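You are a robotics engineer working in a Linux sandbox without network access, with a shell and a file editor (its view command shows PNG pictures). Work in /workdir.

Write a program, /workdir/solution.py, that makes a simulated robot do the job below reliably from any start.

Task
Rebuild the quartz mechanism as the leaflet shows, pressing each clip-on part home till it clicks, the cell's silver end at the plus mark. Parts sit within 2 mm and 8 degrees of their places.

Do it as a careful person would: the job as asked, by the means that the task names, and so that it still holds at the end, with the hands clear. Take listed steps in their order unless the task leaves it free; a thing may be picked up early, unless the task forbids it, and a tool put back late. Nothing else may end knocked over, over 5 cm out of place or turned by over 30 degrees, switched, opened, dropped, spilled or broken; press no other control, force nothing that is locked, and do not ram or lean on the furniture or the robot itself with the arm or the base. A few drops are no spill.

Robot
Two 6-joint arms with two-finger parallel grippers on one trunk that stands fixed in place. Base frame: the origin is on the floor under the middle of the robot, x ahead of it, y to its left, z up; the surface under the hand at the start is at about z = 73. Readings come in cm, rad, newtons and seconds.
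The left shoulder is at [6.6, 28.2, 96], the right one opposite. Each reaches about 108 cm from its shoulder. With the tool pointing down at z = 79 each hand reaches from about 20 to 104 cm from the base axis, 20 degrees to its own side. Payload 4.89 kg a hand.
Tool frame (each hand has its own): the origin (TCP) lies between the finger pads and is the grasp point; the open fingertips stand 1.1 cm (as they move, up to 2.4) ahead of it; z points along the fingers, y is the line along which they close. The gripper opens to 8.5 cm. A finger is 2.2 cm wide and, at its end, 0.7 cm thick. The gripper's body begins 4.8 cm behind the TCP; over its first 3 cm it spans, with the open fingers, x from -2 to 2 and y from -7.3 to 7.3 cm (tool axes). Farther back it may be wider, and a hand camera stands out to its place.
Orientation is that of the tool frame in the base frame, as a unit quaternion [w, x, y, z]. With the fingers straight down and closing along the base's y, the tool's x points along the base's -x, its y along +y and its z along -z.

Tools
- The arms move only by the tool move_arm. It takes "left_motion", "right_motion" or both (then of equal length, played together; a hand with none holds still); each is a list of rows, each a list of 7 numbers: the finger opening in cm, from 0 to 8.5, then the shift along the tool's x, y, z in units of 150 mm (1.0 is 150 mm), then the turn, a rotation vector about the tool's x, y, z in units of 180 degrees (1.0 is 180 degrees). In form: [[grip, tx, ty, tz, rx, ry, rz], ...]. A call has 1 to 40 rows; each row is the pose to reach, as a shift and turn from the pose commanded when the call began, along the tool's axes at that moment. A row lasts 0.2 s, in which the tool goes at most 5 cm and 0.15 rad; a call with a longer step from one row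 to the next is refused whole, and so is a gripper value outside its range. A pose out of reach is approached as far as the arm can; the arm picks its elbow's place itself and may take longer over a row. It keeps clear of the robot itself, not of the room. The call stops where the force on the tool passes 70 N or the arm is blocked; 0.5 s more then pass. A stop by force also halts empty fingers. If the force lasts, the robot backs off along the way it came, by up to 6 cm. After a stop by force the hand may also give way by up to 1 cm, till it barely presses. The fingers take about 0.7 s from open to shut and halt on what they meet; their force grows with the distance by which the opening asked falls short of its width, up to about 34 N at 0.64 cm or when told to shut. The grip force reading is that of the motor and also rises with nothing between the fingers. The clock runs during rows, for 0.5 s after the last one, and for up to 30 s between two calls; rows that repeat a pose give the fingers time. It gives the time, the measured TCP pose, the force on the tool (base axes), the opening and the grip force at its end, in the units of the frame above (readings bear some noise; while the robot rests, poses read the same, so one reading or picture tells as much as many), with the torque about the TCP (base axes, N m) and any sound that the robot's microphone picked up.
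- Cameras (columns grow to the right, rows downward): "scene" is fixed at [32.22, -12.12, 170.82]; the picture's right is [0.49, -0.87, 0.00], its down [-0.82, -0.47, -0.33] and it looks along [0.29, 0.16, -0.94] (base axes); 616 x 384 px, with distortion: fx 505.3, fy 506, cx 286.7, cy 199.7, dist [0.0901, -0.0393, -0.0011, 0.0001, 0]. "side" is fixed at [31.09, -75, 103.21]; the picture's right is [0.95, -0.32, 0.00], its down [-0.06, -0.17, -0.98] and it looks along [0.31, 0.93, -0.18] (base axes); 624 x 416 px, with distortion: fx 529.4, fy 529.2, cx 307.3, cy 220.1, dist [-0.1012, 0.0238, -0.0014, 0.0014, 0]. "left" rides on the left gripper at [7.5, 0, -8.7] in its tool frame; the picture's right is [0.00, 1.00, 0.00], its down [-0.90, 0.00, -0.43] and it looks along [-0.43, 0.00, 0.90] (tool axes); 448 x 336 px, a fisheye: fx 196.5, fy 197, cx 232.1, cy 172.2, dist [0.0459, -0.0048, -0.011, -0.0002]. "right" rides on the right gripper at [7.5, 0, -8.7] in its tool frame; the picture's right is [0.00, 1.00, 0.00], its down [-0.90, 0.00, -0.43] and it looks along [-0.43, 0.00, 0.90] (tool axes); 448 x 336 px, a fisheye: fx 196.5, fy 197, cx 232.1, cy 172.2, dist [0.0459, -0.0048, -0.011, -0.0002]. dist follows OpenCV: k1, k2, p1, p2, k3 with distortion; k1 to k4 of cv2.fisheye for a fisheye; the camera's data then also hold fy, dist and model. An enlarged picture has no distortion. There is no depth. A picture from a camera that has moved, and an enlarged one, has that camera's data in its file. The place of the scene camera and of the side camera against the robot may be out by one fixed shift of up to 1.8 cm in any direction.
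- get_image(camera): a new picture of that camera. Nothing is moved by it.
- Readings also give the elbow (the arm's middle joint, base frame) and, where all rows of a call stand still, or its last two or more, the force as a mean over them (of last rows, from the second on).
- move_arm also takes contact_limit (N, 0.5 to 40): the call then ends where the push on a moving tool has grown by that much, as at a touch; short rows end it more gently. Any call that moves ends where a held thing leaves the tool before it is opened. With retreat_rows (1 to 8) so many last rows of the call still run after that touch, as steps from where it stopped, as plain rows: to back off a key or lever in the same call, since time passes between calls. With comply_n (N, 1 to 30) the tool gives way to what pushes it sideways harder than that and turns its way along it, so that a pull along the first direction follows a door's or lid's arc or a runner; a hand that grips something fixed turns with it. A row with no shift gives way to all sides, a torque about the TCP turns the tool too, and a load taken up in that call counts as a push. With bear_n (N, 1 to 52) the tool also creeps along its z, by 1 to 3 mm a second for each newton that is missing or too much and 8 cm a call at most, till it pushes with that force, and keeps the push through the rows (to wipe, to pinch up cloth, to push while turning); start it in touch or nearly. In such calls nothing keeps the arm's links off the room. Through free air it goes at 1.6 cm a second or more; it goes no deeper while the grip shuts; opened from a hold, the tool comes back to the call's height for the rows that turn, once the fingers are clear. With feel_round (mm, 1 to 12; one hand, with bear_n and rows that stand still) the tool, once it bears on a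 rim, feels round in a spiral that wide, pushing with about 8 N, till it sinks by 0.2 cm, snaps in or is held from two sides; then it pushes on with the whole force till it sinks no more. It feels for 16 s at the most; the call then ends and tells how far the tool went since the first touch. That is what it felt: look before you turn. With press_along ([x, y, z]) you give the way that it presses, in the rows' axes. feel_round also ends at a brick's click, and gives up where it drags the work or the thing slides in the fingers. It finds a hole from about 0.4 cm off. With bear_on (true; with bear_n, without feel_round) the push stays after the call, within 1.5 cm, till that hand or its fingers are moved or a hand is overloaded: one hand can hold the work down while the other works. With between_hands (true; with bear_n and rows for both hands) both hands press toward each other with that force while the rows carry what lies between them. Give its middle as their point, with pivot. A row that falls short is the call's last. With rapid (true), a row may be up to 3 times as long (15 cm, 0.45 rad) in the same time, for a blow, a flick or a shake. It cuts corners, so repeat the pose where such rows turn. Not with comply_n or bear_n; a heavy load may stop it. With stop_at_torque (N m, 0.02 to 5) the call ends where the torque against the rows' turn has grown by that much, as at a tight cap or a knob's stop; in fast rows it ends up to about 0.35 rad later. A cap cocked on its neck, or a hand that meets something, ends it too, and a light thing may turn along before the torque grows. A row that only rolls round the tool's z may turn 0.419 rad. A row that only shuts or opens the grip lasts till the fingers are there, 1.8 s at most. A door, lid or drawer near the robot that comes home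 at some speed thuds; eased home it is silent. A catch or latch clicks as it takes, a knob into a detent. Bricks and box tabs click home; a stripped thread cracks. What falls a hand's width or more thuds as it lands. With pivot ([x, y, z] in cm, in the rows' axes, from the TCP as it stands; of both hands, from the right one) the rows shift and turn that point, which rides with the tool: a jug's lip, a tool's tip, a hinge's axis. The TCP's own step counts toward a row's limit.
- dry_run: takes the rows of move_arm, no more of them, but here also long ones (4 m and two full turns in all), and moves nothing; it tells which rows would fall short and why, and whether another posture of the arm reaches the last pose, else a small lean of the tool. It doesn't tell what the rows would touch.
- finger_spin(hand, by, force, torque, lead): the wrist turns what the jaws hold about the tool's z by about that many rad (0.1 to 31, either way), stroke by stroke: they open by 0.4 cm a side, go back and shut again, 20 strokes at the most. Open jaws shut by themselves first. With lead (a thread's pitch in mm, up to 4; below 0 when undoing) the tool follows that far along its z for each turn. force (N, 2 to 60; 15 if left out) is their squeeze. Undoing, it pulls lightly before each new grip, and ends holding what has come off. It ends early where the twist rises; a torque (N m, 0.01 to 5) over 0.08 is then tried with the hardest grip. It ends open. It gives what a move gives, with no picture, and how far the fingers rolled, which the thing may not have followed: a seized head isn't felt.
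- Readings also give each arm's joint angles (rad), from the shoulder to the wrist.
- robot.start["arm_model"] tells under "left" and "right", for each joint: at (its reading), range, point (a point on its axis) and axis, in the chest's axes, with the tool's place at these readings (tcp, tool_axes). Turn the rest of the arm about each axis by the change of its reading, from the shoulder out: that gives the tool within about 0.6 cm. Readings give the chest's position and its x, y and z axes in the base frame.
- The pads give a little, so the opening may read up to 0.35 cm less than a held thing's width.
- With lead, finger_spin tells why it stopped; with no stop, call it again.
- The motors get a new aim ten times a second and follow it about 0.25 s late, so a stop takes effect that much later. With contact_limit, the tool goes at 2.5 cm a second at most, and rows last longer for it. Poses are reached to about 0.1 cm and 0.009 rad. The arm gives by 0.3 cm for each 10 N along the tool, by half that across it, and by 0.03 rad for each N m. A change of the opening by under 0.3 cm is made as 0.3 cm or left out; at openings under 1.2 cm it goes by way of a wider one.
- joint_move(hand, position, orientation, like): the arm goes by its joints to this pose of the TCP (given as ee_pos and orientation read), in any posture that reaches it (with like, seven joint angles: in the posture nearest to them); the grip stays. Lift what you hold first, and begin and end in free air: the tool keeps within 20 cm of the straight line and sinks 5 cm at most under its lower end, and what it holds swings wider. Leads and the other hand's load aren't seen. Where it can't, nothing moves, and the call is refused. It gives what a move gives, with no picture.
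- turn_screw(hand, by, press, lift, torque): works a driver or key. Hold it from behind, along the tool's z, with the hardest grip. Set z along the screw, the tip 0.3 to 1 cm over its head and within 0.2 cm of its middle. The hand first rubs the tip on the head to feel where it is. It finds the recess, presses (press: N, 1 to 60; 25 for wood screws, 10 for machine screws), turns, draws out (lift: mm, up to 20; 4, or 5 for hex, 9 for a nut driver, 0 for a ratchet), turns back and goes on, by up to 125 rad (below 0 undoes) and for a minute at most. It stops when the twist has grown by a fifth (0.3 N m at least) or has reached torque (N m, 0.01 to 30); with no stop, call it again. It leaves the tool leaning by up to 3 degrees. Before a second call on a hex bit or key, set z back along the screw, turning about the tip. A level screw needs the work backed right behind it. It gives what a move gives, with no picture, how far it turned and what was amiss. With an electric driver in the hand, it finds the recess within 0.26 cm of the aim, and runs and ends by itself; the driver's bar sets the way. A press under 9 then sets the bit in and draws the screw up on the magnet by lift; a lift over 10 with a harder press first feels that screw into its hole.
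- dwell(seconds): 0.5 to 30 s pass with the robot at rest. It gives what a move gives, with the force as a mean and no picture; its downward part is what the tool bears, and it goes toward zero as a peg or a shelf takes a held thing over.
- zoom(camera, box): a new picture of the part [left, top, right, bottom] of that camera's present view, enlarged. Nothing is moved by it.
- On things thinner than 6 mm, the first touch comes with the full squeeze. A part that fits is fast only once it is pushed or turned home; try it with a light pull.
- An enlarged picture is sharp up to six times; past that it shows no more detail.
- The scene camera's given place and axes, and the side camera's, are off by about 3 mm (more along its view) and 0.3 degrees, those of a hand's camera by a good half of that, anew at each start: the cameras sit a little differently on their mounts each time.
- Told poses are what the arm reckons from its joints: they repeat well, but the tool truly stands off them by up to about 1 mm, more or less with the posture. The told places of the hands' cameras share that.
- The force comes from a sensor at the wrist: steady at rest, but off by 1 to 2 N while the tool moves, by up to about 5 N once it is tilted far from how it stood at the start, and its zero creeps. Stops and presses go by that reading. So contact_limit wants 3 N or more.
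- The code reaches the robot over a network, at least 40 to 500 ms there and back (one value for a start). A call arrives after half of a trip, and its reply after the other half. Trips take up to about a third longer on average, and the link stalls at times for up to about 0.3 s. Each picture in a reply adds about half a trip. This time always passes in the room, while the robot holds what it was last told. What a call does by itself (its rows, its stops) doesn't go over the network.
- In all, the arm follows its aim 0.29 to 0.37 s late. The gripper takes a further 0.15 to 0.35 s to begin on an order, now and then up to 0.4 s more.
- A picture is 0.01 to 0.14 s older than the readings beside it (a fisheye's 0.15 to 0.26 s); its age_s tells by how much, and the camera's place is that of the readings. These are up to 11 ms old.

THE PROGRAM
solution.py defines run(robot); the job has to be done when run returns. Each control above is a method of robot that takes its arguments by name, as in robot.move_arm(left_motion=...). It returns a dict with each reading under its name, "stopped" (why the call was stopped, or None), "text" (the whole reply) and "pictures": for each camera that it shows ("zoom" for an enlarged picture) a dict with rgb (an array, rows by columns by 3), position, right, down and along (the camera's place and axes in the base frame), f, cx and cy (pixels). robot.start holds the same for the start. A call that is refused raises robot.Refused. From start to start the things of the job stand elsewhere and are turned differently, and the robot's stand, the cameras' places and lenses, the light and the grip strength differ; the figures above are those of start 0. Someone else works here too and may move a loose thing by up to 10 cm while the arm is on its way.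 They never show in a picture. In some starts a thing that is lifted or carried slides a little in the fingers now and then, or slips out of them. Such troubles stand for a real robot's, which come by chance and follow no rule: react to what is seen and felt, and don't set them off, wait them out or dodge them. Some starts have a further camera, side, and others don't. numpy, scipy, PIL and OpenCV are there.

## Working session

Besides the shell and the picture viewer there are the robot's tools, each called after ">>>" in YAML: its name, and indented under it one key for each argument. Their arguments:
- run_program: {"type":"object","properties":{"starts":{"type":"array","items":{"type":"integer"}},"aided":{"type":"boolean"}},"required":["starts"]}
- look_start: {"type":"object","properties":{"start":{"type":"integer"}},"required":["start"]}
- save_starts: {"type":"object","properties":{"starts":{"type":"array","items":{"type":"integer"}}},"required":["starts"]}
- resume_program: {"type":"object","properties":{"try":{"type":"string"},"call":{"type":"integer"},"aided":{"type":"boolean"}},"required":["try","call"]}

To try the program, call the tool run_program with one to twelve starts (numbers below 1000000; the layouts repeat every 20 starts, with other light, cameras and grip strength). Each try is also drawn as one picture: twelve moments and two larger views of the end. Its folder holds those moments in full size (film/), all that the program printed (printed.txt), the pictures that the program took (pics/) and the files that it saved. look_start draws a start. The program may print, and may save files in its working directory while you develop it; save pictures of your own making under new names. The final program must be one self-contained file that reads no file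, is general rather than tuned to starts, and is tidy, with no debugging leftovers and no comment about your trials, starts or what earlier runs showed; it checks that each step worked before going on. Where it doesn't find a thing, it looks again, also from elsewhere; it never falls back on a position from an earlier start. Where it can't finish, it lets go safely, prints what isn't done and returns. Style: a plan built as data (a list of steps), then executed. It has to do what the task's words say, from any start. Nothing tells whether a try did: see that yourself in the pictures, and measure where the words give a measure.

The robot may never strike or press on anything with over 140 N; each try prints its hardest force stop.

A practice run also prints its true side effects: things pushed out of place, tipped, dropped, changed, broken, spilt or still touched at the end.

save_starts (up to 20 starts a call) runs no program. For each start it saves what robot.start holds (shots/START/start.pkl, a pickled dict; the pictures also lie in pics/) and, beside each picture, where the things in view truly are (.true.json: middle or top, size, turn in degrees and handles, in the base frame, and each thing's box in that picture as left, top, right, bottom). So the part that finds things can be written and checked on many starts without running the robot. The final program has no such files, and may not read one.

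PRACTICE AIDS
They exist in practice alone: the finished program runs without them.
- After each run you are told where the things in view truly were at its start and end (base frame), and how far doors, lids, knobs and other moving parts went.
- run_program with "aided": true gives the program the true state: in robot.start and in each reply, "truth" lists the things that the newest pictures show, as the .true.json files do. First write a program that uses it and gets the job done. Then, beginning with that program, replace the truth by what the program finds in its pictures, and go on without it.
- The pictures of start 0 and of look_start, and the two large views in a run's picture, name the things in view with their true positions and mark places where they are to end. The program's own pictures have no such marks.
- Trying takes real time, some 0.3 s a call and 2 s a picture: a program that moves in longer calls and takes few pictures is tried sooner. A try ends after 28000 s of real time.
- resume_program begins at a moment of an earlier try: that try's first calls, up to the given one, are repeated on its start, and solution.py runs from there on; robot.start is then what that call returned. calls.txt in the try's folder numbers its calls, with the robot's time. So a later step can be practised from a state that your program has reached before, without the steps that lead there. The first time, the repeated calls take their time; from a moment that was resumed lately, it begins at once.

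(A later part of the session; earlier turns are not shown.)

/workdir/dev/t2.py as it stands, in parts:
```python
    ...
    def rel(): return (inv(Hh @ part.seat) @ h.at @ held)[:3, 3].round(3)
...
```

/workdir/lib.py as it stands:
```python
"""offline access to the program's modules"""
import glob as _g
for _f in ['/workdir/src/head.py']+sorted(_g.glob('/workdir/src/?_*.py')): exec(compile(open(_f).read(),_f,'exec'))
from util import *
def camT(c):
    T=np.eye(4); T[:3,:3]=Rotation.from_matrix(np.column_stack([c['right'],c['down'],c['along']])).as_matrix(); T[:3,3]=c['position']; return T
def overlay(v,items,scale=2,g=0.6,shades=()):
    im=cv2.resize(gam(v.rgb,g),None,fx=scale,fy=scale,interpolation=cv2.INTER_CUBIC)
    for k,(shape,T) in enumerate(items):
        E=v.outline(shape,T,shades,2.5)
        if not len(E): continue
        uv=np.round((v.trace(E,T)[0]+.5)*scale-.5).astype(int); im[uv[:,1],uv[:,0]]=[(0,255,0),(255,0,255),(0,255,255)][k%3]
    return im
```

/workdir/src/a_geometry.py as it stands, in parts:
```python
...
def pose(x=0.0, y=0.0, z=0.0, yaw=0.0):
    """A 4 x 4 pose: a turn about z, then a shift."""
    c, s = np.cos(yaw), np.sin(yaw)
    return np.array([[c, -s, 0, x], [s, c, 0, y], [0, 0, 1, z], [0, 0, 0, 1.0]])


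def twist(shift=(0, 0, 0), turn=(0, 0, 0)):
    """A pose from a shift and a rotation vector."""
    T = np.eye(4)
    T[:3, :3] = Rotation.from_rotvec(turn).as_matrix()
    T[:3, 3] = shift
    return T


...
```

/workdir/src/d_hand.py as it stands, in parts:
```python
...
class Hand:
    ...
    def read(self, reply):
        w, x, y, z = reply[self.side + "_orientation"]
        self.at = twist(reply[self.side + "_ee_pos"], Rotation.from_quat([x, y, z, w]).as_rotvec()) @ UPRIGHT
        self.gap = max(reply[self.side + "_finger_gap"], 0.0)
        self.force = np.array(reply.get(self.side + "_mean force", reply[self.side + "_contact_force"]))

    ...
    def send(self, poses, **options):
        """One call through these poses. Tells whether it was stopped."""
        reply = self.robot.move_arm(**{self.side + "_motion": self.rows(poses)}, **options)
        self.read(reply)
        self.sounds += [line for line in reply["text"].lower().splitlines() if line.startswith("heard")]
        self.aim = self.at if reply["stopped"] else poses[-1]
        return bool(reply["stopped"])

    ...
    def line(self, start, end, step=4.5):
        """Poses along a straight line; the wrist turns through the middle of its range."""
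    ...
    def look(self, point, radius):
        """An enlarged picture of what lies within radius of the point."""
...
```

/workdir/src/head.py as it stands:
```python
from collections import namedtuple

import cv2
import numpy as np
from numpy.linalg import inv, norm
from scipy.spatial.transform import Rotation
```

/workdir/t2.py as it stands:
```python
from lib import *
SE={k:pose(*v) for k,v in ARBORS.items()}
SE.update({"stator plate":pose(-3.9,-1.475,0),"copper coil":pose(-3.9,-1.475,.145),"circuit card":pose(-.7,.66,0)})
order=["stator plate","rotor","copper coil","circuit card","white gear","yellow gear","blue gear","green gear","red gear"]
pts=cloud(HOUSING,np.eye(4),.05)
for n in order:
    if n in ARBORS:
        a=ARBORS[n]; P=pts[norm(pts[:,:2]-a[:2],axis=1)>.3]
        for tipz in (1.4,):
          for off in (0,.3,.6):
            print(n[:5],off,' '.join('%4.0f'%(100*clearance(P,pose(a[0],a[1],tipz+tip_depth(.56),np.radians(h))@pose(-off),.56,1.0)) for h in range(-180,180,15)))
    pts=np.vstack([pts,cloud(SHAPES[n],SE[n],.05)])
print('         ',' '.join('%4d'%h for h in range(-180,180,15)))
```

```bash
cd /workdir; cat dev/t2.py
```

```text
ORDER = ["stator plate", "rotor", "copper coil", "circuit card", "white gear", "yellow gear", "blue gear", "green gear", "red gear", "bridge plate", "silver contact", "gold contact", "smoky cover", "hanger plate", "setting wheel", "red cell"]
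START0 = {"stator plate": (68.27, -15.96, 74.86, -89), "copper coil": (61.69, -6.66, 74.86, -89), "hanger plate": (67.04, -21.77, 74.86, -89), "bridge plate": (67.67, -8.36, 74.86, -89),
  "circuit card": (61.79, -11.85, 74, -89), "gold contact": (61.87, -17.47, 74, -89), "silver contact": (61.84, -21.78, 74, -89), "rotor": (56.8, 2.9, 73, 0), "white gear": (57.9, -.3, 73, 0), "yellow gear": (67, 23.9, 73, 0),
  "blue gear": (55.5, 31.6, 74.87, 0), "red gear": (58.9, 21.1, 74.87, 0), "green gear": (51.9, 24.6, 74.87, 0), "smoky cover": (50.6, 6.2, 73, -99), "setting wheel": (81.7, -17.5, 73, 0), "red cell": (42, 6, 73, -36)}
TRAVEL = 84.0
def above(T, z=TRAVEL):
    return pose(z=max(z - T[2, 3], 0)) @ T
def travel(h, T, **kw):
    h.go(above(h.aim), above(T), T, **kw)
def phases(name, T):
    p = PARTS[name].period
    return [T @ pose(yaw=k * p / 5) for k in range(5)] if 0 < p < 1 else [T]
RADIUS = {n: max(norm(cloud(s, np.eye(4))[:, :2], axis=1)) for n, s in SHAPES.items()}
def level(T): return pose(*T[:3, 3], yaw_of(T))
def do_part(robot, h, name, H, where, placed):
    part, shape = PARTS[name], SHAPES[name]; T = where[name]; print('=====', name, robot.n)
    round_ = part.period < 1
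    opening = min(part.width + 1.0, 8.5)
    obst = np.vstack([cloud(SHAPES[n], P) for n, P in where.items() if n != name] + [cloud(HOUSING + [box(-7.2, 7.2, -5.35, 5.35, -1.47, -.9), box(-5.6, 5.6, -5.35, 5.35, -1.47, 0)], H)])
    def grasp(T):
        if round_:
            c = [pose(*T[:3, 3], a) @ part.grip for a in np.radians(np.arange(0, 360, 10))]
        else: c = [level(T) @ part.grip] + ([level(T) @ part.grip @ pose(yaw=np.pi)] if name == 'red cell' and 0 else [])
        return max((hand_at(g, part.width) for g in c), key=lambda G: min(clearance(obst, G, part.width, opening), .6) - .1 * abs(wrap(yaw_of(G) - np.pi)))
    G = grasp(T)
    travel(h, pose(z=3.0) @ G, grip=8.5 if part.width > 2 else 3, rest=3)
    v = h.look(T[:3, 3] + (0, 0, .6), RADIUS[name] + 1.2)
    thin = name in ('circuit card', 'gold contact', 'silver contact')
    play = [.3, .3, .03 if thin or name == 'rotor' else .1, .1 if name == 'circuit card' else .002, .1 if 'contact' in name else .002, .1]
    starts = phases(name, T) if not thin else [T @ twist(turn=np.array([a, 0, 0] if name == 'circuit card' else [0, a, 0])) for a in (-.087, .087)]
    f = fit(shape, search(shape, starts, v, .17 if thin else .4)[0].pose, [v], play)
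    T = f.pose; G0 = G; G = grasp(T) if not round_ else twist(T[:3, 3] - where[name][:3, 3]) @ G
    if thin: G = twist(carry(T, (0, 0, 1.6)) - carry(level(T), (0, 0, 1.6))) @ G
    h.go(pose(z=1.2) @ G, grip=opening); h.settle(pose(z=1.2) @ G, .05, 2)
    touched = h.lower(1.2, 3); print('grasp miss', touched, (inv(G) @ h.at)[:3, 3].round(3))
    h.fingers(0); h.sounds = []
    held = inv(h.at) @ (pose(*T[:3, 3], yaw_of(T)) if not thin else inv(twist(G[:3, 3] - h.at[:3, 3])) @ G @ inv(hand_at(part.grip, part.width)))
    if 'contact' in name: held = held @ pose(z=1.55) @ twist(turn=(0, .105 if 'silver' in name else -.105, 0)) @ pose(z=-1.55)
    h.rise(2.5, rest=3)
    def inhand(held, v):
        P = h.at @ held
        P = search(shape, phases(name, P), v, .25)[0].pose if round_ else P
        f = fit(shape, P, [v], [.1, .05, .03, .03 if 'contact' in name else .003, .02, .01 if not round_ else .05], frame=h.at @ pose(z=.2 - tip_depth(h.gap)))
        out = inv(h.at) @ f.pose; print('in hand', out[:3, 3].round(3), np.degrees(tilt_of(out)).round(1)); return out
    held = inhand(held, h.look((h.at @ held)[:3, 3] + (0, 0, .6), RADIUS[name] + 1.2))
    def target(H, held):
        if round_:
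            R = H @ part.seat @ pose(yaw=yaw_of(part.grip)) @ inv(held @ pose(yaw=-yaw_of(held)))
            return R
        return H @ part.seat @ inv(held)
    shades = [(SHAPES[n], H @ PARTS[n].seat) for n in placed]
    hover = max(part.entry + .5, 2.6 if name in ('stator plate', 'rotor') else 0, 3.2 if name == 'smoky cover' else 0)
    travel(h, pose(z=hover) @ target(H, held), rest=3)
    vs = [h.look(H[:3, 3], 7.5), h.look((h.at @ held)[:3, 3] + (0, 0, .2), RADIUS[name] + 1.6)]
    held = inhand(held, vs[1])
    Hh = fit(HOUSING, search(HOUSING, [H], vs[0], .3, shades + [(shape, h.at @ held)])[0].pose, vs, [.1, .1, .1, .002, .002, .003], shades + [(shape, h.at @ held)], reaches=(8, 6, 4, 3, 2, 2)).pose
    assert norm(Hh[:3, 3] - H[:3, 3]) < .2
    Hh = pose(*Hh[:3, 3], yaw_of(Hh)); S = target(Hh, held)
    up = part.entry + .25
    if hover - up > .5: h.lower(hover - up, 3)
    h.go(pose(z=up) @ S); h.settle(pose(z=up) @ S, .035, 3)
    def rel(): return (inv(Hh @ part.seat) @ h.at @ held)[:3, 3].round(3)
    stop = .5 if name == 'stator plate' else -.2
    for k, side in enumerate([0, .06, -.06, .12, -.12, 0, .18, -.18]):
        o = pose(0, side) @ np.eye(4)
        h.send([pose(z=z) @ S @ o for z in (up, up, part.entry, part.entry - .15, part.entry - .3, part.entry - .3, part.entry - .3)]); print('probe', side, rel(), h.force)
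        if rel()[2] < part.entry - .12: break
        h.send([pose(z=up) @ S @ o])
    else: assert False
    top = h.aim; touched = True
    h.send(h.line(top, pose(z=-(part.entry - .3)) @ top, .15) + [pose(z=-(part.entry - .3)) @ top] * 2); print('down', rel(), h.force, h.sounds)
    def press(depths, show):
        top = h.aim; side = np.zeros(3)
        for d in depths:
            h.send([twist(side + (0, 0, -d)) @ top] * 3); print('press', d, show(), h.force, h.sounds)
            side[:2] += .012 * h.force[:2]
            if h.sounds or show()[2] < -.15: break
        h.send([twist(side * .3) @ top] * 2)
    if name == 'hanger plate':
        o = do_part.other; K = Hh @ hand_at(tips(-3, -3, 2.9, -90, roll=35), 0)
        o.go(pose(z=3) @ K @ pose(z=15), pose(z=1) @ K, grip=0); print('hold', o.lower(1.5, 3), (inv(K) @ o.at)[:3, 3]); o.send([pose(z=-.25) @ o.aim] * 3); print(o.force)
        robot.get_image(camera='scene'); robot.get_image(camera='side'); robot.get_image(camera='left'); robot.get_image(camera='right')
    if part.push is not None and not h.sounds: press((.2, .4, .6, .8, 1.0, 1.2, 1.4), rel)
    elif touched: h.send([pose(z=.05) @ h.aim])
    if name == 'hanger plate': o.rise(1.5); o.go(o.aim @ pose(z=15), pose(42, 42, 103, np.pi))
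    g0 = h.gap; h.fingers(max(h.gap + .35, .62)); assert h.gap > g0 + .15; h.rise(.6, .3); h.rise(2.5, rest=2)
    h.look((Hh @ part.seat)[:3, 3], RADIUS[name] + 1.6)
    if part.push is not None and not h.sounds and name != 'stator plate':
        P = Hh @ part.seat @ hand_at(part.push, 0)
        h.go(above(h.aim, P[2, 3] + 3), pose(z=3) @ P, grip=0); h.go(pose(z=1) @ P); h.settle(pose(z=1) @ P, .06, 1)
        h.lower(1.3, 3); print('touch', (inv(P) @ h.at)[:3, 3].round(3))
        press((.3, .6, .9, 1.2, 1.5, 1.8), lambda: (inv(P) @ h.at)[:3, 3].round(3))
        h.rise(3)
    h.sounds = []
    h.go(h.aim, grip=8.5, rest=4)
    v = h.look((Hh @ part.seat)[:3, 3], RADIUS[name] + 1.6)
    P = Hh @ part.seat
    f = fit(shape, search(shape, phases(name, P), v, .15, shades)[0].pose, [v], [.1, .1, .05, .01, .01, .05], shades + [(HOUSING, Hh)]); print('SEATED', name, untwist(inv(P) @ f.pose).round(3))
    where[name] = P; placed.append(name)
def run(robot):
    robot = Traced(robot)
    if RESUME:
        robot.n, H, where, placed, hands, cur = _pickle.load(open(RESUME, 'rb')); H = pose(64.05, 7.73, 74.48, -np.pi / 2)
        for s, d in hands.items(): hands[s] = h = Hand.__new__(Hand); h.__dict__.update(d); h.robot = robot
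    else:
        H = pose(63.988, 7.76, 74.46, -np.pi / 2)
        where = {n: pose(*v[:3], np.radians(v[3])) for n, v in START0.items()}
        hands = {s: Hand(robot, s) for s in ('right', 'left')}
        placed, cur = [], None
    park = {s: pose(42, h.pivot[1], 103, np.pi) for s, h in hands.items()}
    for s, h in hands.items():
        if not RESUME: h.go(pose(50, h.at[1, 3], 98, np.pi), grip=2.0, rest=3); print(h.calibrate()); h.go(park[s])
    for name in ORDER[len(placed):LAST]:
        _pickle.dump((robot.n, H, where, placed, {s: {k: v for k, v in h.__dict__.items() if k != 'robot'} for s, h in hands.items()}, cur), open(f'ck{len(placed)}.pkl', 'wb'))
        s = 'left' if where[name][1, 3] > 12 else 'right'
        if cur and cur != s: hands[cur].go(above(hands[cur].aim, 90), park[cur])
        cur = s
        do_part.other = hands['left']
        do_part(robot, hands[s], name, H, where, placed)
    _pickle.dump((robot.n, H, where, placed, {s: {k: v for k, v in h.__dict__.items() if k != 'robot'} for s, h in hands.items()}, cur), open(f'ck{len(placed)}.pkl', 'wb')); print('END', robot.n)
RESUME, LAST = '/workdir/runs/019_start0/ck13.pkl', 16
```

```bash
cd /workdir; cat dev/t4.py; cat util.py show.py brief.py build.py; python3 brief.py 021 | tail -60
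```

```text
ORDER = ["stator plate", "rotor", "copper coil", "circuit card", "white gear", "yellow gear", "blue gear", "green gear", "red gear", "bridge plate", "silver contact", "gold contact", "smoky cover", "hanger plate", "setting wheel", "red cell"]
START0 = {"stator plate": (68.27, -15.96, 74.86, -89), "copper coil": (61.69, -6.66, 74.86, -89), "hanger plate": (67.04, -21.77, 74.86, -89), "bridge plate": (67.67, -8.36, 74.86, -89),
  "circuit card": (61.79, -11.85, 74, -89), "gold contact": (61.87, -17.47, 74, -89), "silver contact": (61.84, -21.78, 74, -89), "rotor": (56.8, 2.9, 73, 0), "white gear": (57.9, -.3, 73, 0), "yellow gear": (67, 23.9, 73, 0),
  "blue gear": (55.5, 31.6, 74.87, 0), "red gear": (58.9, 21.1, 74.87, 0), "green gear": (51.9, 24.6, 74.87, 0), "smoky cover": (50.6, 6.2, 73, -99), "setting wheel": (81.7, -17.5, 73, 0), "red cell": (42, 6, 73, -36)}
TRAVEL = 84.0
def above(T, z=TRAVEL):
    return pose(z=max(z - T[2, 3], 0)) @ T
def travel(h, T, **kw):
    h.go(above(h.aim), above(T), T, **kw)
def phases(name, T):
    p = PARTS[name].period
    return [T @ pose(yaw=k * p / 5) for k in range(5)] if 0 < p < 1 else [T]
RADIUS = {n: max(norm(cloud(s, np.eye(4))[:, :2], axis=1)) for n, s in SHAPES.items()}
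def level(T): return pose(*T[:3, 3], yaw_of(T))
def do_part(robot, h, name, H, where, placed):
    part, shape = PARTS[name], SHAPES[name]; T = where[name]; print('=====', name, robot.n)
    round_ = part.period < 1
    opening = min(part.width + 1.0, 8.5)
    obst = np.vstack([cloud(SHAPES[n], P) for n, P in where.items() if n != name] + [cloud(HOUSING + [box(-7.2, 7.2, -5.35, 5.35, -1.47, -.9), box(-5.6, 5.6, -5.35, 5.35, -1.47, 0)], H)])
    def grasp(T):
        if round_:
            c = [pose(*T[:3, 3], a) @ part.grip for a in np.radians(np.arange(0, 360, 10))]
        else: c = [level(T) @ part.grip] + ([level(T) @ part.grip @ pose(yaw=np.pi)] if name == 'red cell' and 0 else [])
        return max((hand_at(g, part.width) for g in c), key=lambda G: min(clearance(obst, G, part.width, opening), .6) - .1 * abs(wrap(yaw_of(G) - np.pi)))
    G = grasp(T)
    travel(h, pose(z=3.0) @ G, grip=8.5 if part.width > 2 else 3, rest=3)
    v = h.look(T[:3, 3] + (0, 0, .6), RADIUS[name] + 1.2)
    thin = name in ('circuit card', 'gold contact', 'silver contact')
    play = [.3, .3, .03 if thin or name == 'rotor' else .1, .1 if name == 'circuit card' else .002, .1 if 'contact' in name else .002, .1]
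    starts = phases(name, T) if not thin else [T @ twist(turn=np.array([a, 0, 0] if name == 'circuit card' else [0, a, 0])) for a in (-.087, .087)]
    f = fit(shape, search(shape, starts, v, .17 if thin else .4)[0].pose, [v], play)
    T = f.pose; G0 = G; G = grasp(T) if not round_ else twist(T[:3, 3] - where[name][:3, 3]) @ G
    if thin: G = twist(carry(T, (0, 0, 1.6)) - carry(level(T), (0, 0, 1.6))) @ G
    h.go(pose(z=1.2) @ G, grip=opening); h.settle(pose(z=1.2) @ G, .05, 2)
    touched = h.lower(1.2, 3); print('grasp miss', touched, (inv(G) @ h.at)[:3, 3].round(3))
    h.fingers(0); h.sounds = []
    held = inv(h.at) @ (pose(*T[:3, 3], yaw_of(T)) if not thin else inv(twist(G[:3, 3] - h.at[:3, 3])) @ G @ inv(hand_at(part.grip, part.width)))
    h.rise(2.5, rest=3)
    def inhand(held, v):
        P = h.at @ held
        P = search(shape, phases(name, P), v, .25)[0].pose if round_ else P
        f = fit(shape, P, [v], [.1, .05, .03, .003, .02, .01 if not round_ else .05], frame=pose(*P[:3, 3], yaw_of(h.at)))
        out = inv(h.at) @ f.pose; print('in hand', out[:3, 3].round(3)); return out
    held = inhand(held, h.look((h.at @ held)[:3, 3] + (0, 0, .6), RADIUS[name] + 1.2))
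    def target(H, held):
        if round_:
            R = H @ part.seat @ pose(yaw=yaw_of(part.grip)) @ inv(held @ pose(yaw=-yaw_of(held)))
            return R
        return H @ part.seat @ inv(held)
    shades = [(SHAPES[n], H @ PARTS[n].seat) for n in placed]
    hover = max(part.entry + .5, 2.6 if name in ('stator plate', 'rotor') else 0, 3.2 if name == 'smoky cover' else 0)
    travel(h, pose(z=hover) @ target(H, held), rest=3)
    vs = [h.look(H[:3, 3], 7.5), h.look((h.at @ held)[:3, 3] + (0, 0, .2), RADIUS[name] + 1.6)]
    held = inhand(held, vs[1])
    Hh = fit(HOUSING, H, vs, [.1, .1, .1, .002, .002, .003], shades + [(shape, h.at @ held)], reaches=(8, 6, 4, 3, 2, 2)).pose
    Hh = pose(*Hh[:3, 3], yaw_of(Hh)); S = target(Hh, held)
    up = part.entry + .25
    if hover - up > .5: h.lower(hover - up, 3)
    h.go(pose(z=up) @ S); h.settle(pose(z=up) @ S, .035, 3)
    def rel(): return (inv(Hh @ part.seat) @ h.at @ held)[:3, 3].round(3)
    stop = .5 if name == 'stator plate' else -.2
    for k in range(4):
        touched = h.lower(up - stop, 3); print('lowered', touched, rel())
        if rel()[2] < part.entry - .25 or not touched: break
        h.go(pose(z=up) @ S); h.settle(pose(z=up) @ S @ pose(*[(0, 0), (.05, 0), (-.05, 0), (0, .05)][k]), .035, 2)
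    def press(depths, show):
        top = h.aim; side = np.zeros(3)
        for d in depths:
            h.send([twist(side + (0, 0, -d)) @ top] * 3); print('press', d, show(), h.force, h.sounds)
            side[:2] += .012 * h.force[:2]
            if h.sounds: break
        h.send([top] * 2)
    if part.push is not None and not h.sounds: press((.2, .4, .6), rel)
    elif touched: h.send([pose(z=.05) @ h.aim])
    h.fingers(part.width + .45); h.rise(.6, .3); h.rise(2.5, rest=2)
    h.look((Hh @ part.seat)[:3, 3], RADIUS[name] + 1.6)
    if part.push is not None and not h.sounds and name != 'stator plate':
        P = Hh @ part.seat @ hand_at(part.push, 0)
        h.go(above(h.aim, P[2, 3] + 3), pose(z=3) @ P, grip=0); h.go(pose(z=1) @ P); h.settle(pose(z=1) @ P, .06, 1)
        h.lower(1.3, 3); print('touch', (inv(P) @ h.at)[:3, 3].round(3))
        press((.2, .4, .6, .9, 1.2, 1.6), lambda: (inv(P) @ h.at)[:3, 3].round(3))
        h.rise(3)
    h.sounds = []
    h.go(h.aim, grip=8.5, rest=4)
    v = h.look((Hh @ part.seat)[:3, 3], RADIUS[name] + 1.6)
    P = Hh @ part.seat
    f = fit(shape, search(shape, phases(name, P), v, .15, shades)[0].pose, [v], [.1, .1, .05, .01, .01, .05], shades + [(HOUSING, Hh)]); print('SEATED', name, untwist(inv(P) @ f.pose).round(3))
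    where[name] = P; placed.append(name)
def run(robot):
    robot = Traced(robot)
    if RESUME:
        robot.n, H, where, placed, hands, cur = _pickle.load(open(RESUME, 'rb')); H = pose(64.05, 7.73, 74.48, -np.pi / 2)
        for s, d in hands.items(): hands[s] = h = Hand.__new__(Hand); h.__dict__.update(d); h.robot = robot
    else:
        H = pose(63.988, 7.76, 74.46, -np.pi / 2)
        where = {n: pose(*v[:3], np.radians(v[3])) for n, v in START0.items()}
        hands = {s: Hand(robot, s) for s in ('right', 'left')}
        placed, cur = [], None
    park = {s: pose(42, h.pivot[1], 103, np.pi) for s, h in hands.items()}
    for s, h in hands.items():
        if not RESUME: h.go(pose(50, h.at[1, 3], 98, np.pi), grip=2.0, rest=3); print(h.calibrate()); h.go(park[s])
    h = hands['right']
    for name in ('silver contact', 'gold contact'):
        shape, T = SHAPES[name], where[name]
        G = T @ hand_at(tips(0, 0, 1.36, -90), .15)
        travel(h, pose(z=3.0) @ G, grip=3, rest=3)
        v = h.look(T[:3, 3] + (0, 0, .9), 1.5)
        T = fit(shape, search(shape, [T @ twist(turn=(0, a, 0)) for a in (-.087, .087)], v, .25)[0].pose, [v], [.3, .3, .03, .002, .1, .1]).pose
        T = pose(*carry(T, (0, 0, .33)) - (0, 0, .33), yaw_of(T))
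        for head in (0, 180):
            h.go(T @ hand_at(tips(0, 0, 2.5, head), .15) @ twist(turn=(0, .3, 0)), grip=5, rest=4); h.look(T[:3, 3] + (0, 0, 1.1), 1.2)
        h.go(pose(z=2.0) @ G, grip=1.2)
        for z in (1.65, 1.55, 1.45, 1.35, 1.25, 1.15, 1.0, .85):
            G = T @ hand_at(tips(0, 0.3, z, -90), .15)
            h.go(G, grip=1.2); h.settle(G, .03, 2); h.fingers(0); print('DEPTH', name, z, (inv(G) @ h.at)[:3, 3].round(2), h.gap, h.force); h.look(T[:3, 3] + (0, 0, .9), 1.2); h.fingers(1.2)
        h.rise(3)
RESUME, LAST = '/workdir/runs/016_start0/ck10.pkl', 16
import glob, json, numpy as np, cv2
from PIL import Image
def load(f):
    c = json.load(open(f[:-4] + '.json'))
    c = {k: (np.array(v) if isinstance(v, list) else v) for k, v in c.items()}
    c['rgb'] = np.array(Image.open(f).convert('RGB')); c['file'] = f
    return c
def pics(run, pat='zoom'):
    return [load(f) for f in sorted(glob.glob(f'/workdir/runs/{run}*/pics/*{pat}.png'))]
def gam(im, g=0.6):
    return (255 * (im / 255.) ** g).astype(np.uint8)
def sheet(ims, name, cols=3, size=None, rot=False, g=1, labels=None):
    out = []
    size = size or (ims[0].shape[1], ims[0].shape[0])
    if np.isscalar(size): size = (size, size)
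    for i, im in enumerate(ims):
        if im.dtype != np.uint8: im = np.clip(im, 0, 255).astype(np.uint8)
        if im.ndim == 2: im = np.dstack([im] * 3)
        if rot: im = im[::-1, ::-1]
        im = cv2.resize(gam(im, g), size, interpolation=cv2.INTER_CUBIC if size[0] > im.shape[1] else cv2.INTER_AREA).copy()
        cv2.putText(im, str(labels[i] if labels else i), (4, 16), 0, 0.55, (0, 255, 255), 2)
        out.append(im)
    while len(out) % cols: out.append(np.zeros_like(out[0]))
    Image.fromarray(np.vstack([np.hstack(out[i:i + cols]) for i in range(0, len(out), cols)])).save(f'/workdir/v/{name}.png')
def truth(s):
    T = {}
    for f in glob.glob(f'/workdir/shots/{s}/pics/*.true.json'):
        for t in json.load(open(f))['things']: T[t['name']] = t
    return T
import sys,glob
from util import *
run=sys.argv[1]; ids=[int(a) for a in sys.argv[2:]]
d=sorted(glob.glob(f'/workdir/runs/{run}*'))[0]
ims=[np.array(Image.open(f'{d}/fit{i:03d}.jpg')) for i in ids]
n=len(ims); cols=n if n<=3 else 2 if n==4 else 3 if n<=9 else 4
sheet(ims,'a',cols,{1:896,2:700,3:560,4:450}[cols],labels=ids)
import sys,glob,re
d=sorted(glob.glob(f'/workdir/runs/{sys.argv[1]}*'))[0]
a,b=(int(sys.argv[2]),int(sys.argv[3])) if len(sys.argv)>3 else (0,10**9)
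n=0
for l in open(d+'/log.txt'):
    m=re.match(r' c(\d+)',l)
    if m: n=int(m[1])
    if not a<=n<=b: continue
    if m and len(sys.argv)<=3 and not re.search(r'\] \w',l.split(' F ')[-1].replace('stopped in row','')): continue
    print(l.rstrip()[:230].replace('the force on the tool changed by as much as was asked','touch'))
"""build.py [dev files...]: solution.py from src (+ dev wrappers)"""
import sys, glob
parts=['src/head.py']+sorted(glob.glob('src/?_*.py'))+['dev/%s.py'%a for a in sys.argv[1:]]
text=open(parts[0]).read()+''.join('\n\n'+open(p).read() for p in parts[1:])
compile(text,'solution.py','exec'); open('solution.py','w').write(text); print(len(text.splitlines()),'lines')
===== hanger plate 368
   fit1 hanger plate pic[370] sup 0.84 at [ 67.053 -21.929  74.87 ] yaw -88.41 d [-0.004 -0.01   0.01 ] r [-0.  -0.   0.6]
grasp miss False [-0.037  0.004 -0.074]
   fit2 hanger plate pic[376] sup 0.71 at [ 67.022 -21.92   77.381] yaw -88.05 d [0.002 0.011 0.   ] r [0.  0.  0.4]
in hand [ 0.841  0.007 -1.943] 0.3
   fit3 hanger plate pic[379] sup 0.94 at [69.434  7.781 75.51 ] yaw -89.59 d [ 0.009  0.009 -0.004] r [0.  0.2 0.4]
in hand [ 0.85   0.017 -1.947] 0.5
   fit4 housing pic[378, 379] sup 0.80 at [64.031  7.702 74.444] yaw -89.88 d [-0.018  0.031 -0.036] r [-0.  -0.   0.1]
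probe 0 [-0.08   0.002  0.273] [0.99 1.09 1.33]
down [-0.104  0.036  0.141] [0.58 0.61 4.81] []
hold True [ 0.00170465  0.09495595 -0.09219987]
[-2.25  0.37  6.82]
press 0.2 [-0.114  0.046  0.141] [0.7  0.71 4.86] []
press 0.4 [-0.114  0.076  0.131] [-0.24 -0.01  8.62] []
press 0.6 [-0.114  0.082  0.123] [-1.61 -0.88 12.68] []
press 0.8 [-0.104  0.096  0.081] [-0.3  -0.11 15.49] []
 c395 t760 r n3 g0.00  -> [70.35, 7.77, 76.35] gap 2.99 gf 34.0 F [-3.84, -2.67, 16.89] heard: snap
press 1.0 [-0.05   0.045 -0.029] [-3.84 -2.67 16.89] ['heard: snap']
   fit5 hanger plate pic[404] sup 0.67 at [69.539  7.743 74.438] yaw -89.88 d [ 0.008  0.003 -0.006] r [-0.4 -0.   0. ]
SEATED hanger plate [-0.03   0.111 -0.006 -0.006 -0.     0.   ]
===== setting wheel 404
   fit6 setting wheel pic[406] sup 0.64 at [ 81.685 -17.465  73.029] yaw 0.00 d [-0.014 -0.009  0.029] r [-0.  0.  0.]
grasp miss False [-0.195 -0.115 -0.015]
   fit7 setting wheel pic[413] sup 0.59 at [ 81.691 -17.366  75.541] yaw -0.15 d [-0.006 -0.011  0.002] r [ 0.   0.6 -0.2]
in hand [ 0.156  0.004 -2.871] 1.1
   fit8 setting wheel pic[416] sup 0.52 at [63.788  4.909 78.508] yaw -0.15 d [ 0.011  0.001 -0.007] r [ 0.  -0.5 -0. ]
in hand [ 0.167  0.006 -2.878] 0.6
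   fit9 housing pic[415, 416] sup 0.76 at [64.097  7.762 74.453] yaw -89.88 d [ 0.005  0.047 -0.027] r [ 0.  -0.1  0.1]
probe 0 [-0.035  0.086  0.792] [-0.52  0.22  4.05]
probe 0.06 [0.009 0.136 0.822] [-0.52 -0.47  4.66]
probe -0.06 [-0.075  0.067  0.782] [-0.47  0.13  3.32]
probe 0.12 [0.019 0.076 0.772] [-1.11  0.2   4.25]
probe -0.12 [-0.185  0.107  0.852] [ 0.2  -1.37  4.66]
probe 0 [-0.045  0.021  0.692] [-0.22  0.46  2.9 ]
probe 0.18 [0.139 0.096 0.852] [-1.04 -0.09  4.92]
probe -0.18 [-0.245  0.107  0.862] [-0.99 -0.59  5.42]
```

View /workdir/start0/pics/000_scene.png

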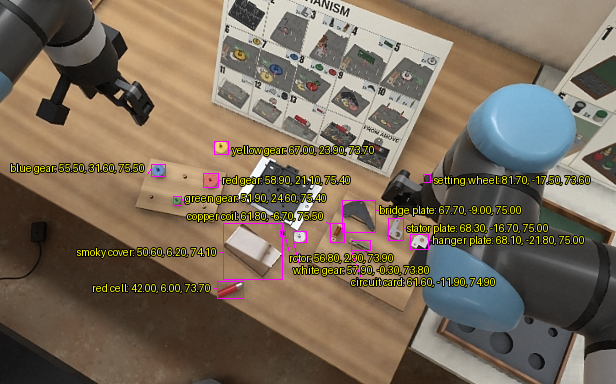

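```bash
cd /workdir; ls runs/021_start0 runs/021_start0/pics | head -80; python3 - <<'E'
s=open('dev/t2.py').read()
a=s.index("    for k, side in enumerate([0, .06"); b=s.index("    top = h.aim; touched = True")
s=s[:a]+'''    bias = (h.aim[:3, 3] - h.at[:3, 3]) * (1, 1, 0)
    for z in (part.entry + .12, part.entry + .12, part.entry, part.entry - .15, part.entry - .3, part.entry - .45, part.entry - .6):
        h.send([twist(bias + (0, 0, z)) @ S] * 2); print('step', round(z, 2), rel(), h.force, bias.round(3), h.sounds)
        bias += .7 * (S[:3, 3] - h.at[:3, 3]) * (1, 1, 0)
        if rel()[2] < part.entry - .3: break
'''+s[b:]
s=s.replace("h.send(h.line(top, pose(z=-(part.entry - .3)) @ top, .15) + [pose(z=-(part.entry - .3)) @ top] * 2)","end = twist(bias) @ S; h.send(h.line(top, end, .15) + [end] * 2)")
s=s.replace("'/workdir/runs/019_start0/ck13.pkl'","'/workdir/runs/021_start0/ck14.pkl'")
s=s.replace("    if name == 'hanger plate':\n        o =","    if name == 'red cell': robot.get_image(camera='side'); h.look((Hh @ part.seat)[:3, 3], 4)\n    if name == 'hanger plate':\n        o =")
open('dev/t2.py','w').write(s)
E
python3 build.py trace t2
```

```text
runs/021_start0:
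calls.txt
ck13.pkl
ck14.pkl
film
film.png
fit001.jpg
fit002.jpg
fit003.jpg
fit004.jpg
fit005.jpg
fit006.jpg
fit007.jpg
fit008.jpg
fit009.jpg
log.txt
pics
printed.txt
solution.py
views.pkl

runs/021_start0/pics:
425_zoom.json
425_zoom.png
427_zoom.json
427_zoom.png
433_zoom.json
433_zoom.png
435_zoom.json
435_zoom.png
436_zoom.json
436_zoom.png
445_scene.json
445_scene.png
446_side.json
446_side.png
447_left.json
447_left.png
448_right.json
448_right.png
460_zoom.json
460_zoom.png
462_zoom.json
462_zoom.png
464_zoom.json
464_zoom.png
472_zoom.json
472_zoom.png
474_zoom.json
474_zoom.png
475_zoom.json
475_zoom.png
817 lines
```

>>> resume_program:
  try: "021_start0"
  call: 404

```text
start 0: the program ran to its end; ended at 914 s after 73 calls; force stops 0; side effects: none; picture: runs/023_start0/film.png
truly, at the start (base frame, cm): stator plate middle [68.3, -16.7, 75.0], turned -89.0 degrees; copper coil middle [61.8, -6.7, 75.5], turned -89.0 degrees; rotor middle [56.8, 2.9, 73.9], turned -164.0 degrees; white gear middle [57.9, -0.3, 73.8], turned 29.0 degrees; yellow gear middle [67.0, 23.9, 73.7], turned 88.0 degrees; blue gear middle [55.5, 31.6, 75.5], turned -72.0 degrees; red gear middle [58.9, 21.1, 75.4], turned -72.0 degrees; green gear middle [51.9, 24.6, 75.4], turned -72.0 degrees; circuit card middle [61.6, -11.9, 74.9], turned -89.0 degrees; bridge plate middle [67.7, -9.0, 75.0], turned -89.0 degrees; gold contact middle [61.9, -17.5, 74.9], turned -89.0 degrees; silver contact middle [62.0, -21.8, 74.9], turned -89.0 degrees; smoky cover middle [50.6, 6.2, 74.1], turned -99.0 degrees; setting wheel middle [81.7, -17.5, 73.6], turned 29.0 degrees; hanger plate middle [68.1, -21.8, 75.0], turned -89.0 degrees; red cell middle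 [42.0, 6.0, 73.7], turned -36.0 degrees
truly, at the end (base frame, cm): stator plate middle [62.6, 10.9, 74.6], turned -90.0 degrees; copper coil middle [62.6, 11.6, 75.2], turned -90.0 degrees; white gear middle [62.7, 9.4, 75.6], turned -21.0 degrees; yellow gear middle [61.7, 8.0, 75.7], turned 127.0 degrees; blue gear middle [62.8, 6.7, 75.8], turned -41.0 degrees; red gear middle [61.5, 5.4, 75.9], turned -41.0 degrees; green gear middle [63.7, 4.8, 75.9], turned -141.0 degrees; circuit card middle [64.6, 8.4, 75.5], turned -90.0 degrees; bridge plate middle [62.0, 7.1, 76.6], turned -90.0 degrees; gold contact middle [67.4, 5.1, 75.4], turned -90.0 degrees; silver contact middle [67.4, 10.4, 75.4], turned -90.0 degrees; smoky cover middle [62.3, 7.7, 76.0], turned -90.0 degrees; setting wheel middle [63.7, 4.8, 77.7], turned 29.0 degrees; hanger plate middle [70.5, 7.7, 74.6], turned -90.0 degrees; red cell middle [67.4, 7.7, 75.8], turned -90.0 degrees; movement case middle [64.6, 7.7, 76.0], turned -90.0 degrees
```

```bash
cd /workdir; python3 brief.py 023; cat runs/023_start0/printed.txt | tail
```

```text
===== setting wheel 404
   fit1 setting wheel pic[406] sup 0.64 at [ 81.691 -17.471  73.02 ] yaw -0.00 d [-0.009 -0.003  0.02 ] r [ 0. -0. -0.]
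grasp miss False [-0.149 -0.141  0.004]
   fit2 setting wheel pic[413] sup 0.61 at [ 81.714 -17.369  75.518] yaw -0.03 d [-0.002 -0.005  0.008] r [ 0.   0.5 -0. ]
in hand [ 0.103  0.008 -2.883] 1.0
   fit3 setting wheel pic[416] sup 0.54 at [63.756  4.871 78.543] yaw -0.09 d [ 0.026 -0.008 -0.009] r [ 0.  -1.  -0.1]
in hand [ 0.129  0.01  -2.891] 0.0
   fit4 housing pic[415, 416] sup 0.78 at [64.097  7.776 74.433] yaw -89.94 d [-0.042  0.003 -0.047] r [ 0.  -0.   0.1]
step 0.9 [-0.065  0.006  1.077] [0.5 0.7 1. ] [-0.08  -0.054 -0.   ] []
step 0.9 [-0.015 -0.084  1.057] [1.  0.4 0.4] [-0.102 -0.092 -0.   ] []
step 0.78 [0.035 0.075 0.967] [0.5 1.1 0.5] [-0.06  -0.094 -0.   ] []
step 0.63 [ 0.025 -0.035  0.767] [0.3 0.7 0.4] [-0.13  -0.062 -0.   ] []
step 0.48 [-0.035 -0.064  0.607] [0.6 0.7 1.4] [-0.124 -0.037 -0.   ] []
step 0.33 [-0.035 -0.094  0.527] [0.3 0.4 0.7] [-0.096 -0.054 -0.   ] []
step 0.18 [-0.025 -0.004  0.367] [-1.8  0.6  1.8] [-0.047 -0.07  -0.   ] []
down [-0.005 -0.004  0.157] [-0.75  0.5   1.29] []
press 0.2 [-0.005 -0.014  0.147] [-1.14 -0.06  4.74] []
press 0.4 [-0.015 -0.014  0.137] [-2.19 -0.76  8.99] []
press 0.6 [-0.024 -0.009  0.126] [-3.29 -1.35 12.99] []
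 c432 t831 r n3 g0.00  -> [63.87, 4.9, 79.98] gap 1.5 gf 33.4 F [-2.73, -1.31, 14.84] heard: snap
press 0.8 [-0.03  -0.033  0.036] [-2.73 -1.31 14.84] ['heard: snap']
   fit5 setting wheel pic[439] sup 0.62 at [63.74   4.812 77.046] yaw -89.94 d [-0.001  0.013 -0.007] r [-0.  0. -0.]
SEATED setting wheel [ 0.064 -0.023 -0.007 -0.001  0.    -0.   ]
===== red cell 439
   fit6 red cell pic[441] sup 0.73 at [41.998  6.083 72.996] yaw -36.43 d [-0.013  0.017 -0.004] r [-0.  -0.  -0.4]
grasp miss False [0.047 0.007 0.247]
   fit7 red cell pic[448] sup 0.68 at [42.029  6.11  75.475] yaw -36.11 d [ 0.005  0.012 -0.001] r [-0.  -0.4  0.3]
in hand [-0.024  0.012 -3.125] 0.7
   fit8 red cell pic[451] sup 0.79 at [67.466  7.764 76.627] yaw -89.87 d [0.015 0.002 0.001] r [ 0.  -0.2  0. ]
in hand [-0.01   0.014 -3.124] 0.9
   fit9 housing pic[450, 451] sup 0.64 at [64.136  7.646 74.621] yaw -90.03 d [0.012 0.017 0.141] r [-0.  0. -0.]
step 1.12 [-0.05   0.019  1.256] [0.4 0.1 0.4] [-0.081 -0.065 -0.   ] []
step 1.12 [ 0.01  -0.061  1.256] [0.2 0.2 0.7] [-0.102 -0.104 -0.   ] []
step 1.0 [ 0.01  -0.051  1.166] [0.7 0.8 1.6] [-0.068 -0.1   -0.   ] []
step 0.85 [0.    0.009 0.956] [0.2 1.3 0.9] [-0.04  -0.097 -0.   ] []
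step 0.7 [0.02  0.009 0.866] [0.4 1.4 0.6] [-0.055 -0.1   -0.   ] []
step 0.55 [0.01  0.019 0.736] [0.9 1.1 2.4] [-0.069 -0.09  -0.   ] []
step 0.4 [-0.034  0.004  0.506] [0.3 2.8 1.5] [-0.09  -0.087 -0.   ] []
down [-0.044 -0.046  0.226] [-0.22  3.46  1.8 ] []
press 0.2 [-0.054  0.013  0.006] [-0.06  2.83  2.31] []
press 0.4 [-0.044 -0.037 -0.084] [1.31 2.08 2.73] []
press 0.6 [-0.055 -0.027 -0.094] [-0.97  0.06  6.48] []
press 0.8 [-0.051 -0.021 -0.105] [-2.15 -1.07 10.57] []
 c470 t903 r n3 g0.00  -> [67.46, 7.65, 78.13] gap 1.36 gf 34.1 F [-0.64, -0.1, 14.34] heard: snap
press 1.0 [-0.06  -0.022 -0.104] [-0.64 -0.1  14.34] ['heard: snap']
   fit10 red cell pic[477] sup 0.78 at [67.417  7.722 75.091] yaw -90.06 d [-0.018  0.001 -0.02 ] r [-0.  -0.2 -0. ]
SEATED red cell [-0.078 -0.07  -0.02  -0.    -0.003 -0.001]
END 477
```

View /workdir/runs/023_start0/film.png

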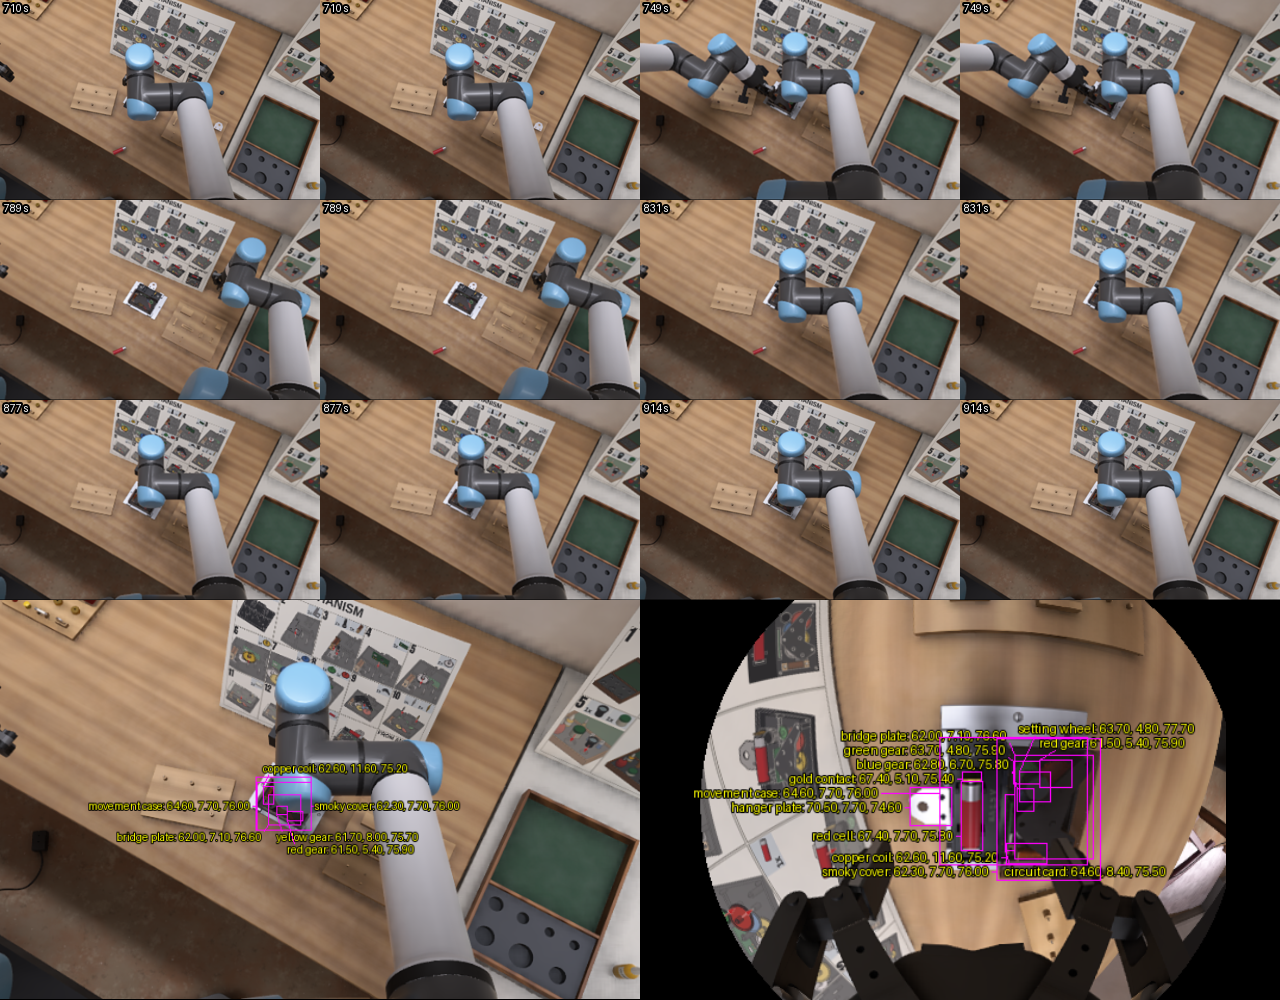

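```bash
cd /workdir; python3 brief.py 023 439 452 | cut -c1-200; python3 show.py 023 5 8 9 10; ls -la --time-style=full-iso runs/023_start0 | head -20
```

```text
 c440 t848 r n24 g3.00  -> [42.06, 5.9, 79.16] gap 2.99 gf 0.0 F [0.71, 0.73, 0.55]
   fit6 red cell pic[441] sup 0.73 at [41.998  6.083 72.996] yaw -36.43 d [-0.013  0.017 -0.004] r [-0.  -0.  -0.4]
 c442 t851 r n1 g2.44  -> [42.04, 6.0, 77.35] gap 2.48 gf 0.2 F [-0.3, 1.0, 0.9]
 c443 t854 r n9 g2.44  -> [42.09, 6.05, 77.34] gap 2.48 gf 0.0 F [-0.2, 0.7, 0.9]
 c444 t857 r n9 g2.44  -> [42.07, 6.08, 77.31] gap 2.48 gf 0.1 F [0.3, 0.6, 1.2]
 c445 t859 r n4 g2.44 {'contact_limit': 3} -> [42.04, 6.06, 76.12] gap 2.48 gf 0.1 F [0.1, -0.1, 0.8]
grasp miss False [0.047 0.007 0.247]
 c446 t861 r n2 g0.00  -> [42.04, 6.06, 76.12] gap 1.36 gf 34.0 F [0.22, 0.32, 0.68]
 c447 t863 r n5 g0.00  -> [42.06, 6.08, 78.6] gap 1.36 gf 33.6 F [0.02, -0.03, 0.41]
   fit7 red cell pic[448] sup 0.68 at [42.029  6.11  75.475] yaw -36.11 d [ 0.005  0.012 -0.001] r [-0.  -0.4  0.3]
in hand [-0.024  0.012 -3.125] 0.7
 c449 t868 r n13 g0.00  -> [67.47, 7.71, 79.75] gap 1.36 gf 33.8 F [0.98, 1.01, 0.39]
   fit8 red cell pic[451] sup 0.79 at [67.466  7.764 76.627] yaw -89.87 d [0.015 0.002 0.001] r [ 0.  -0.2  0. ]
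in hand [-0.01   0.014 -3.124] 0.9
   fit9 housing pic[450, 451] sup 0.64 at [64.136  7.646 74.621] yaw -90.03 d [0.012 0.017 0.141] r [-0.  0. -0.]
 c452 t871 r n1 g0.00  -> [67.59, 7.67, 79.61] gap 1.36 gf 33.8 F [0.8, 0.8, 0.6]
total 4836
drwxr-xr-x  4 agent agent    4096 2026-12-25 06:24:31.421635664 +0000 .
drwxr-xr-x 24 agent agent    4096 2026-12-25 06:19:15.553622341 +0000 ..
-rw-r--r--  1 agent agent    9464 1970-01-01 00:00:00.000000000 +0000 calls.txt
-rw-r--r--  1 agent agent  908861 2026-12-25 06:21:06.613627025 +0000 ck14.pkl
-rw-r--r--  1 agent agent  908877 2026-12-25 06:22:43.896873239 +0000 ck15.pkl
-rw-r--r--  1 agent agent  908888 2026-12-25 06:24:11.070524470 +0000 ck16.pkl
drwxr-xr-x  2 agent agent    4096 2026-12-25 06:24:31.409635663 +0000 film
-rw-r--r--  1 agent agent 1215788 1970-01-01 00:00:00.000000000 +0000 film.png
-rw-r--r--  1 agent agent   75075 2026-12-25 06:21:10.133627174 +0000 fit001.jpg
-rw-r--r--  1 agent agent   83061 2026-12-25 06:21:21.021627633 +0000 fit002.jpg
-rw-r--r--  1 agent agent   91093 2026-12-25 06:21:26.703596676 +0000 fit003.jpg
-rw-r--r--  1 agent agent   87465 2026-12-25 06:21:27.001627885 +0000 fit004.jpg
-rw-r--r--  1 agent agent   86587 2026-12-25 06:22:43.893631129 +0000 fit005.jpg
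-rw-r--r--  1 agent agent   77401 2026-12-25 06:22:48.709852481 +0000 fit006.jpg
-rw-r--r--  1 agent agent   82539 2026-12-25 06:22:59.625823909 +0000 fit007.jpg
-rw-r--r--  1 agent agent   97792 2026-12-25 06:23:05.108975101 +0000 fit008.jpg
-rw-r--r--  1 agent agent  107600 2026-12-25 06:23:05.439965187 +0000 fit009.jpg
-rw-r--r--  1 agent agent   98481 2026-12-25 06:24:11.068919159 +0000 fit010.jpg
-rw-r--r--  1 agent agent    8214 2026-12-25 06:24:11.070524470 +0000 log.txt
```

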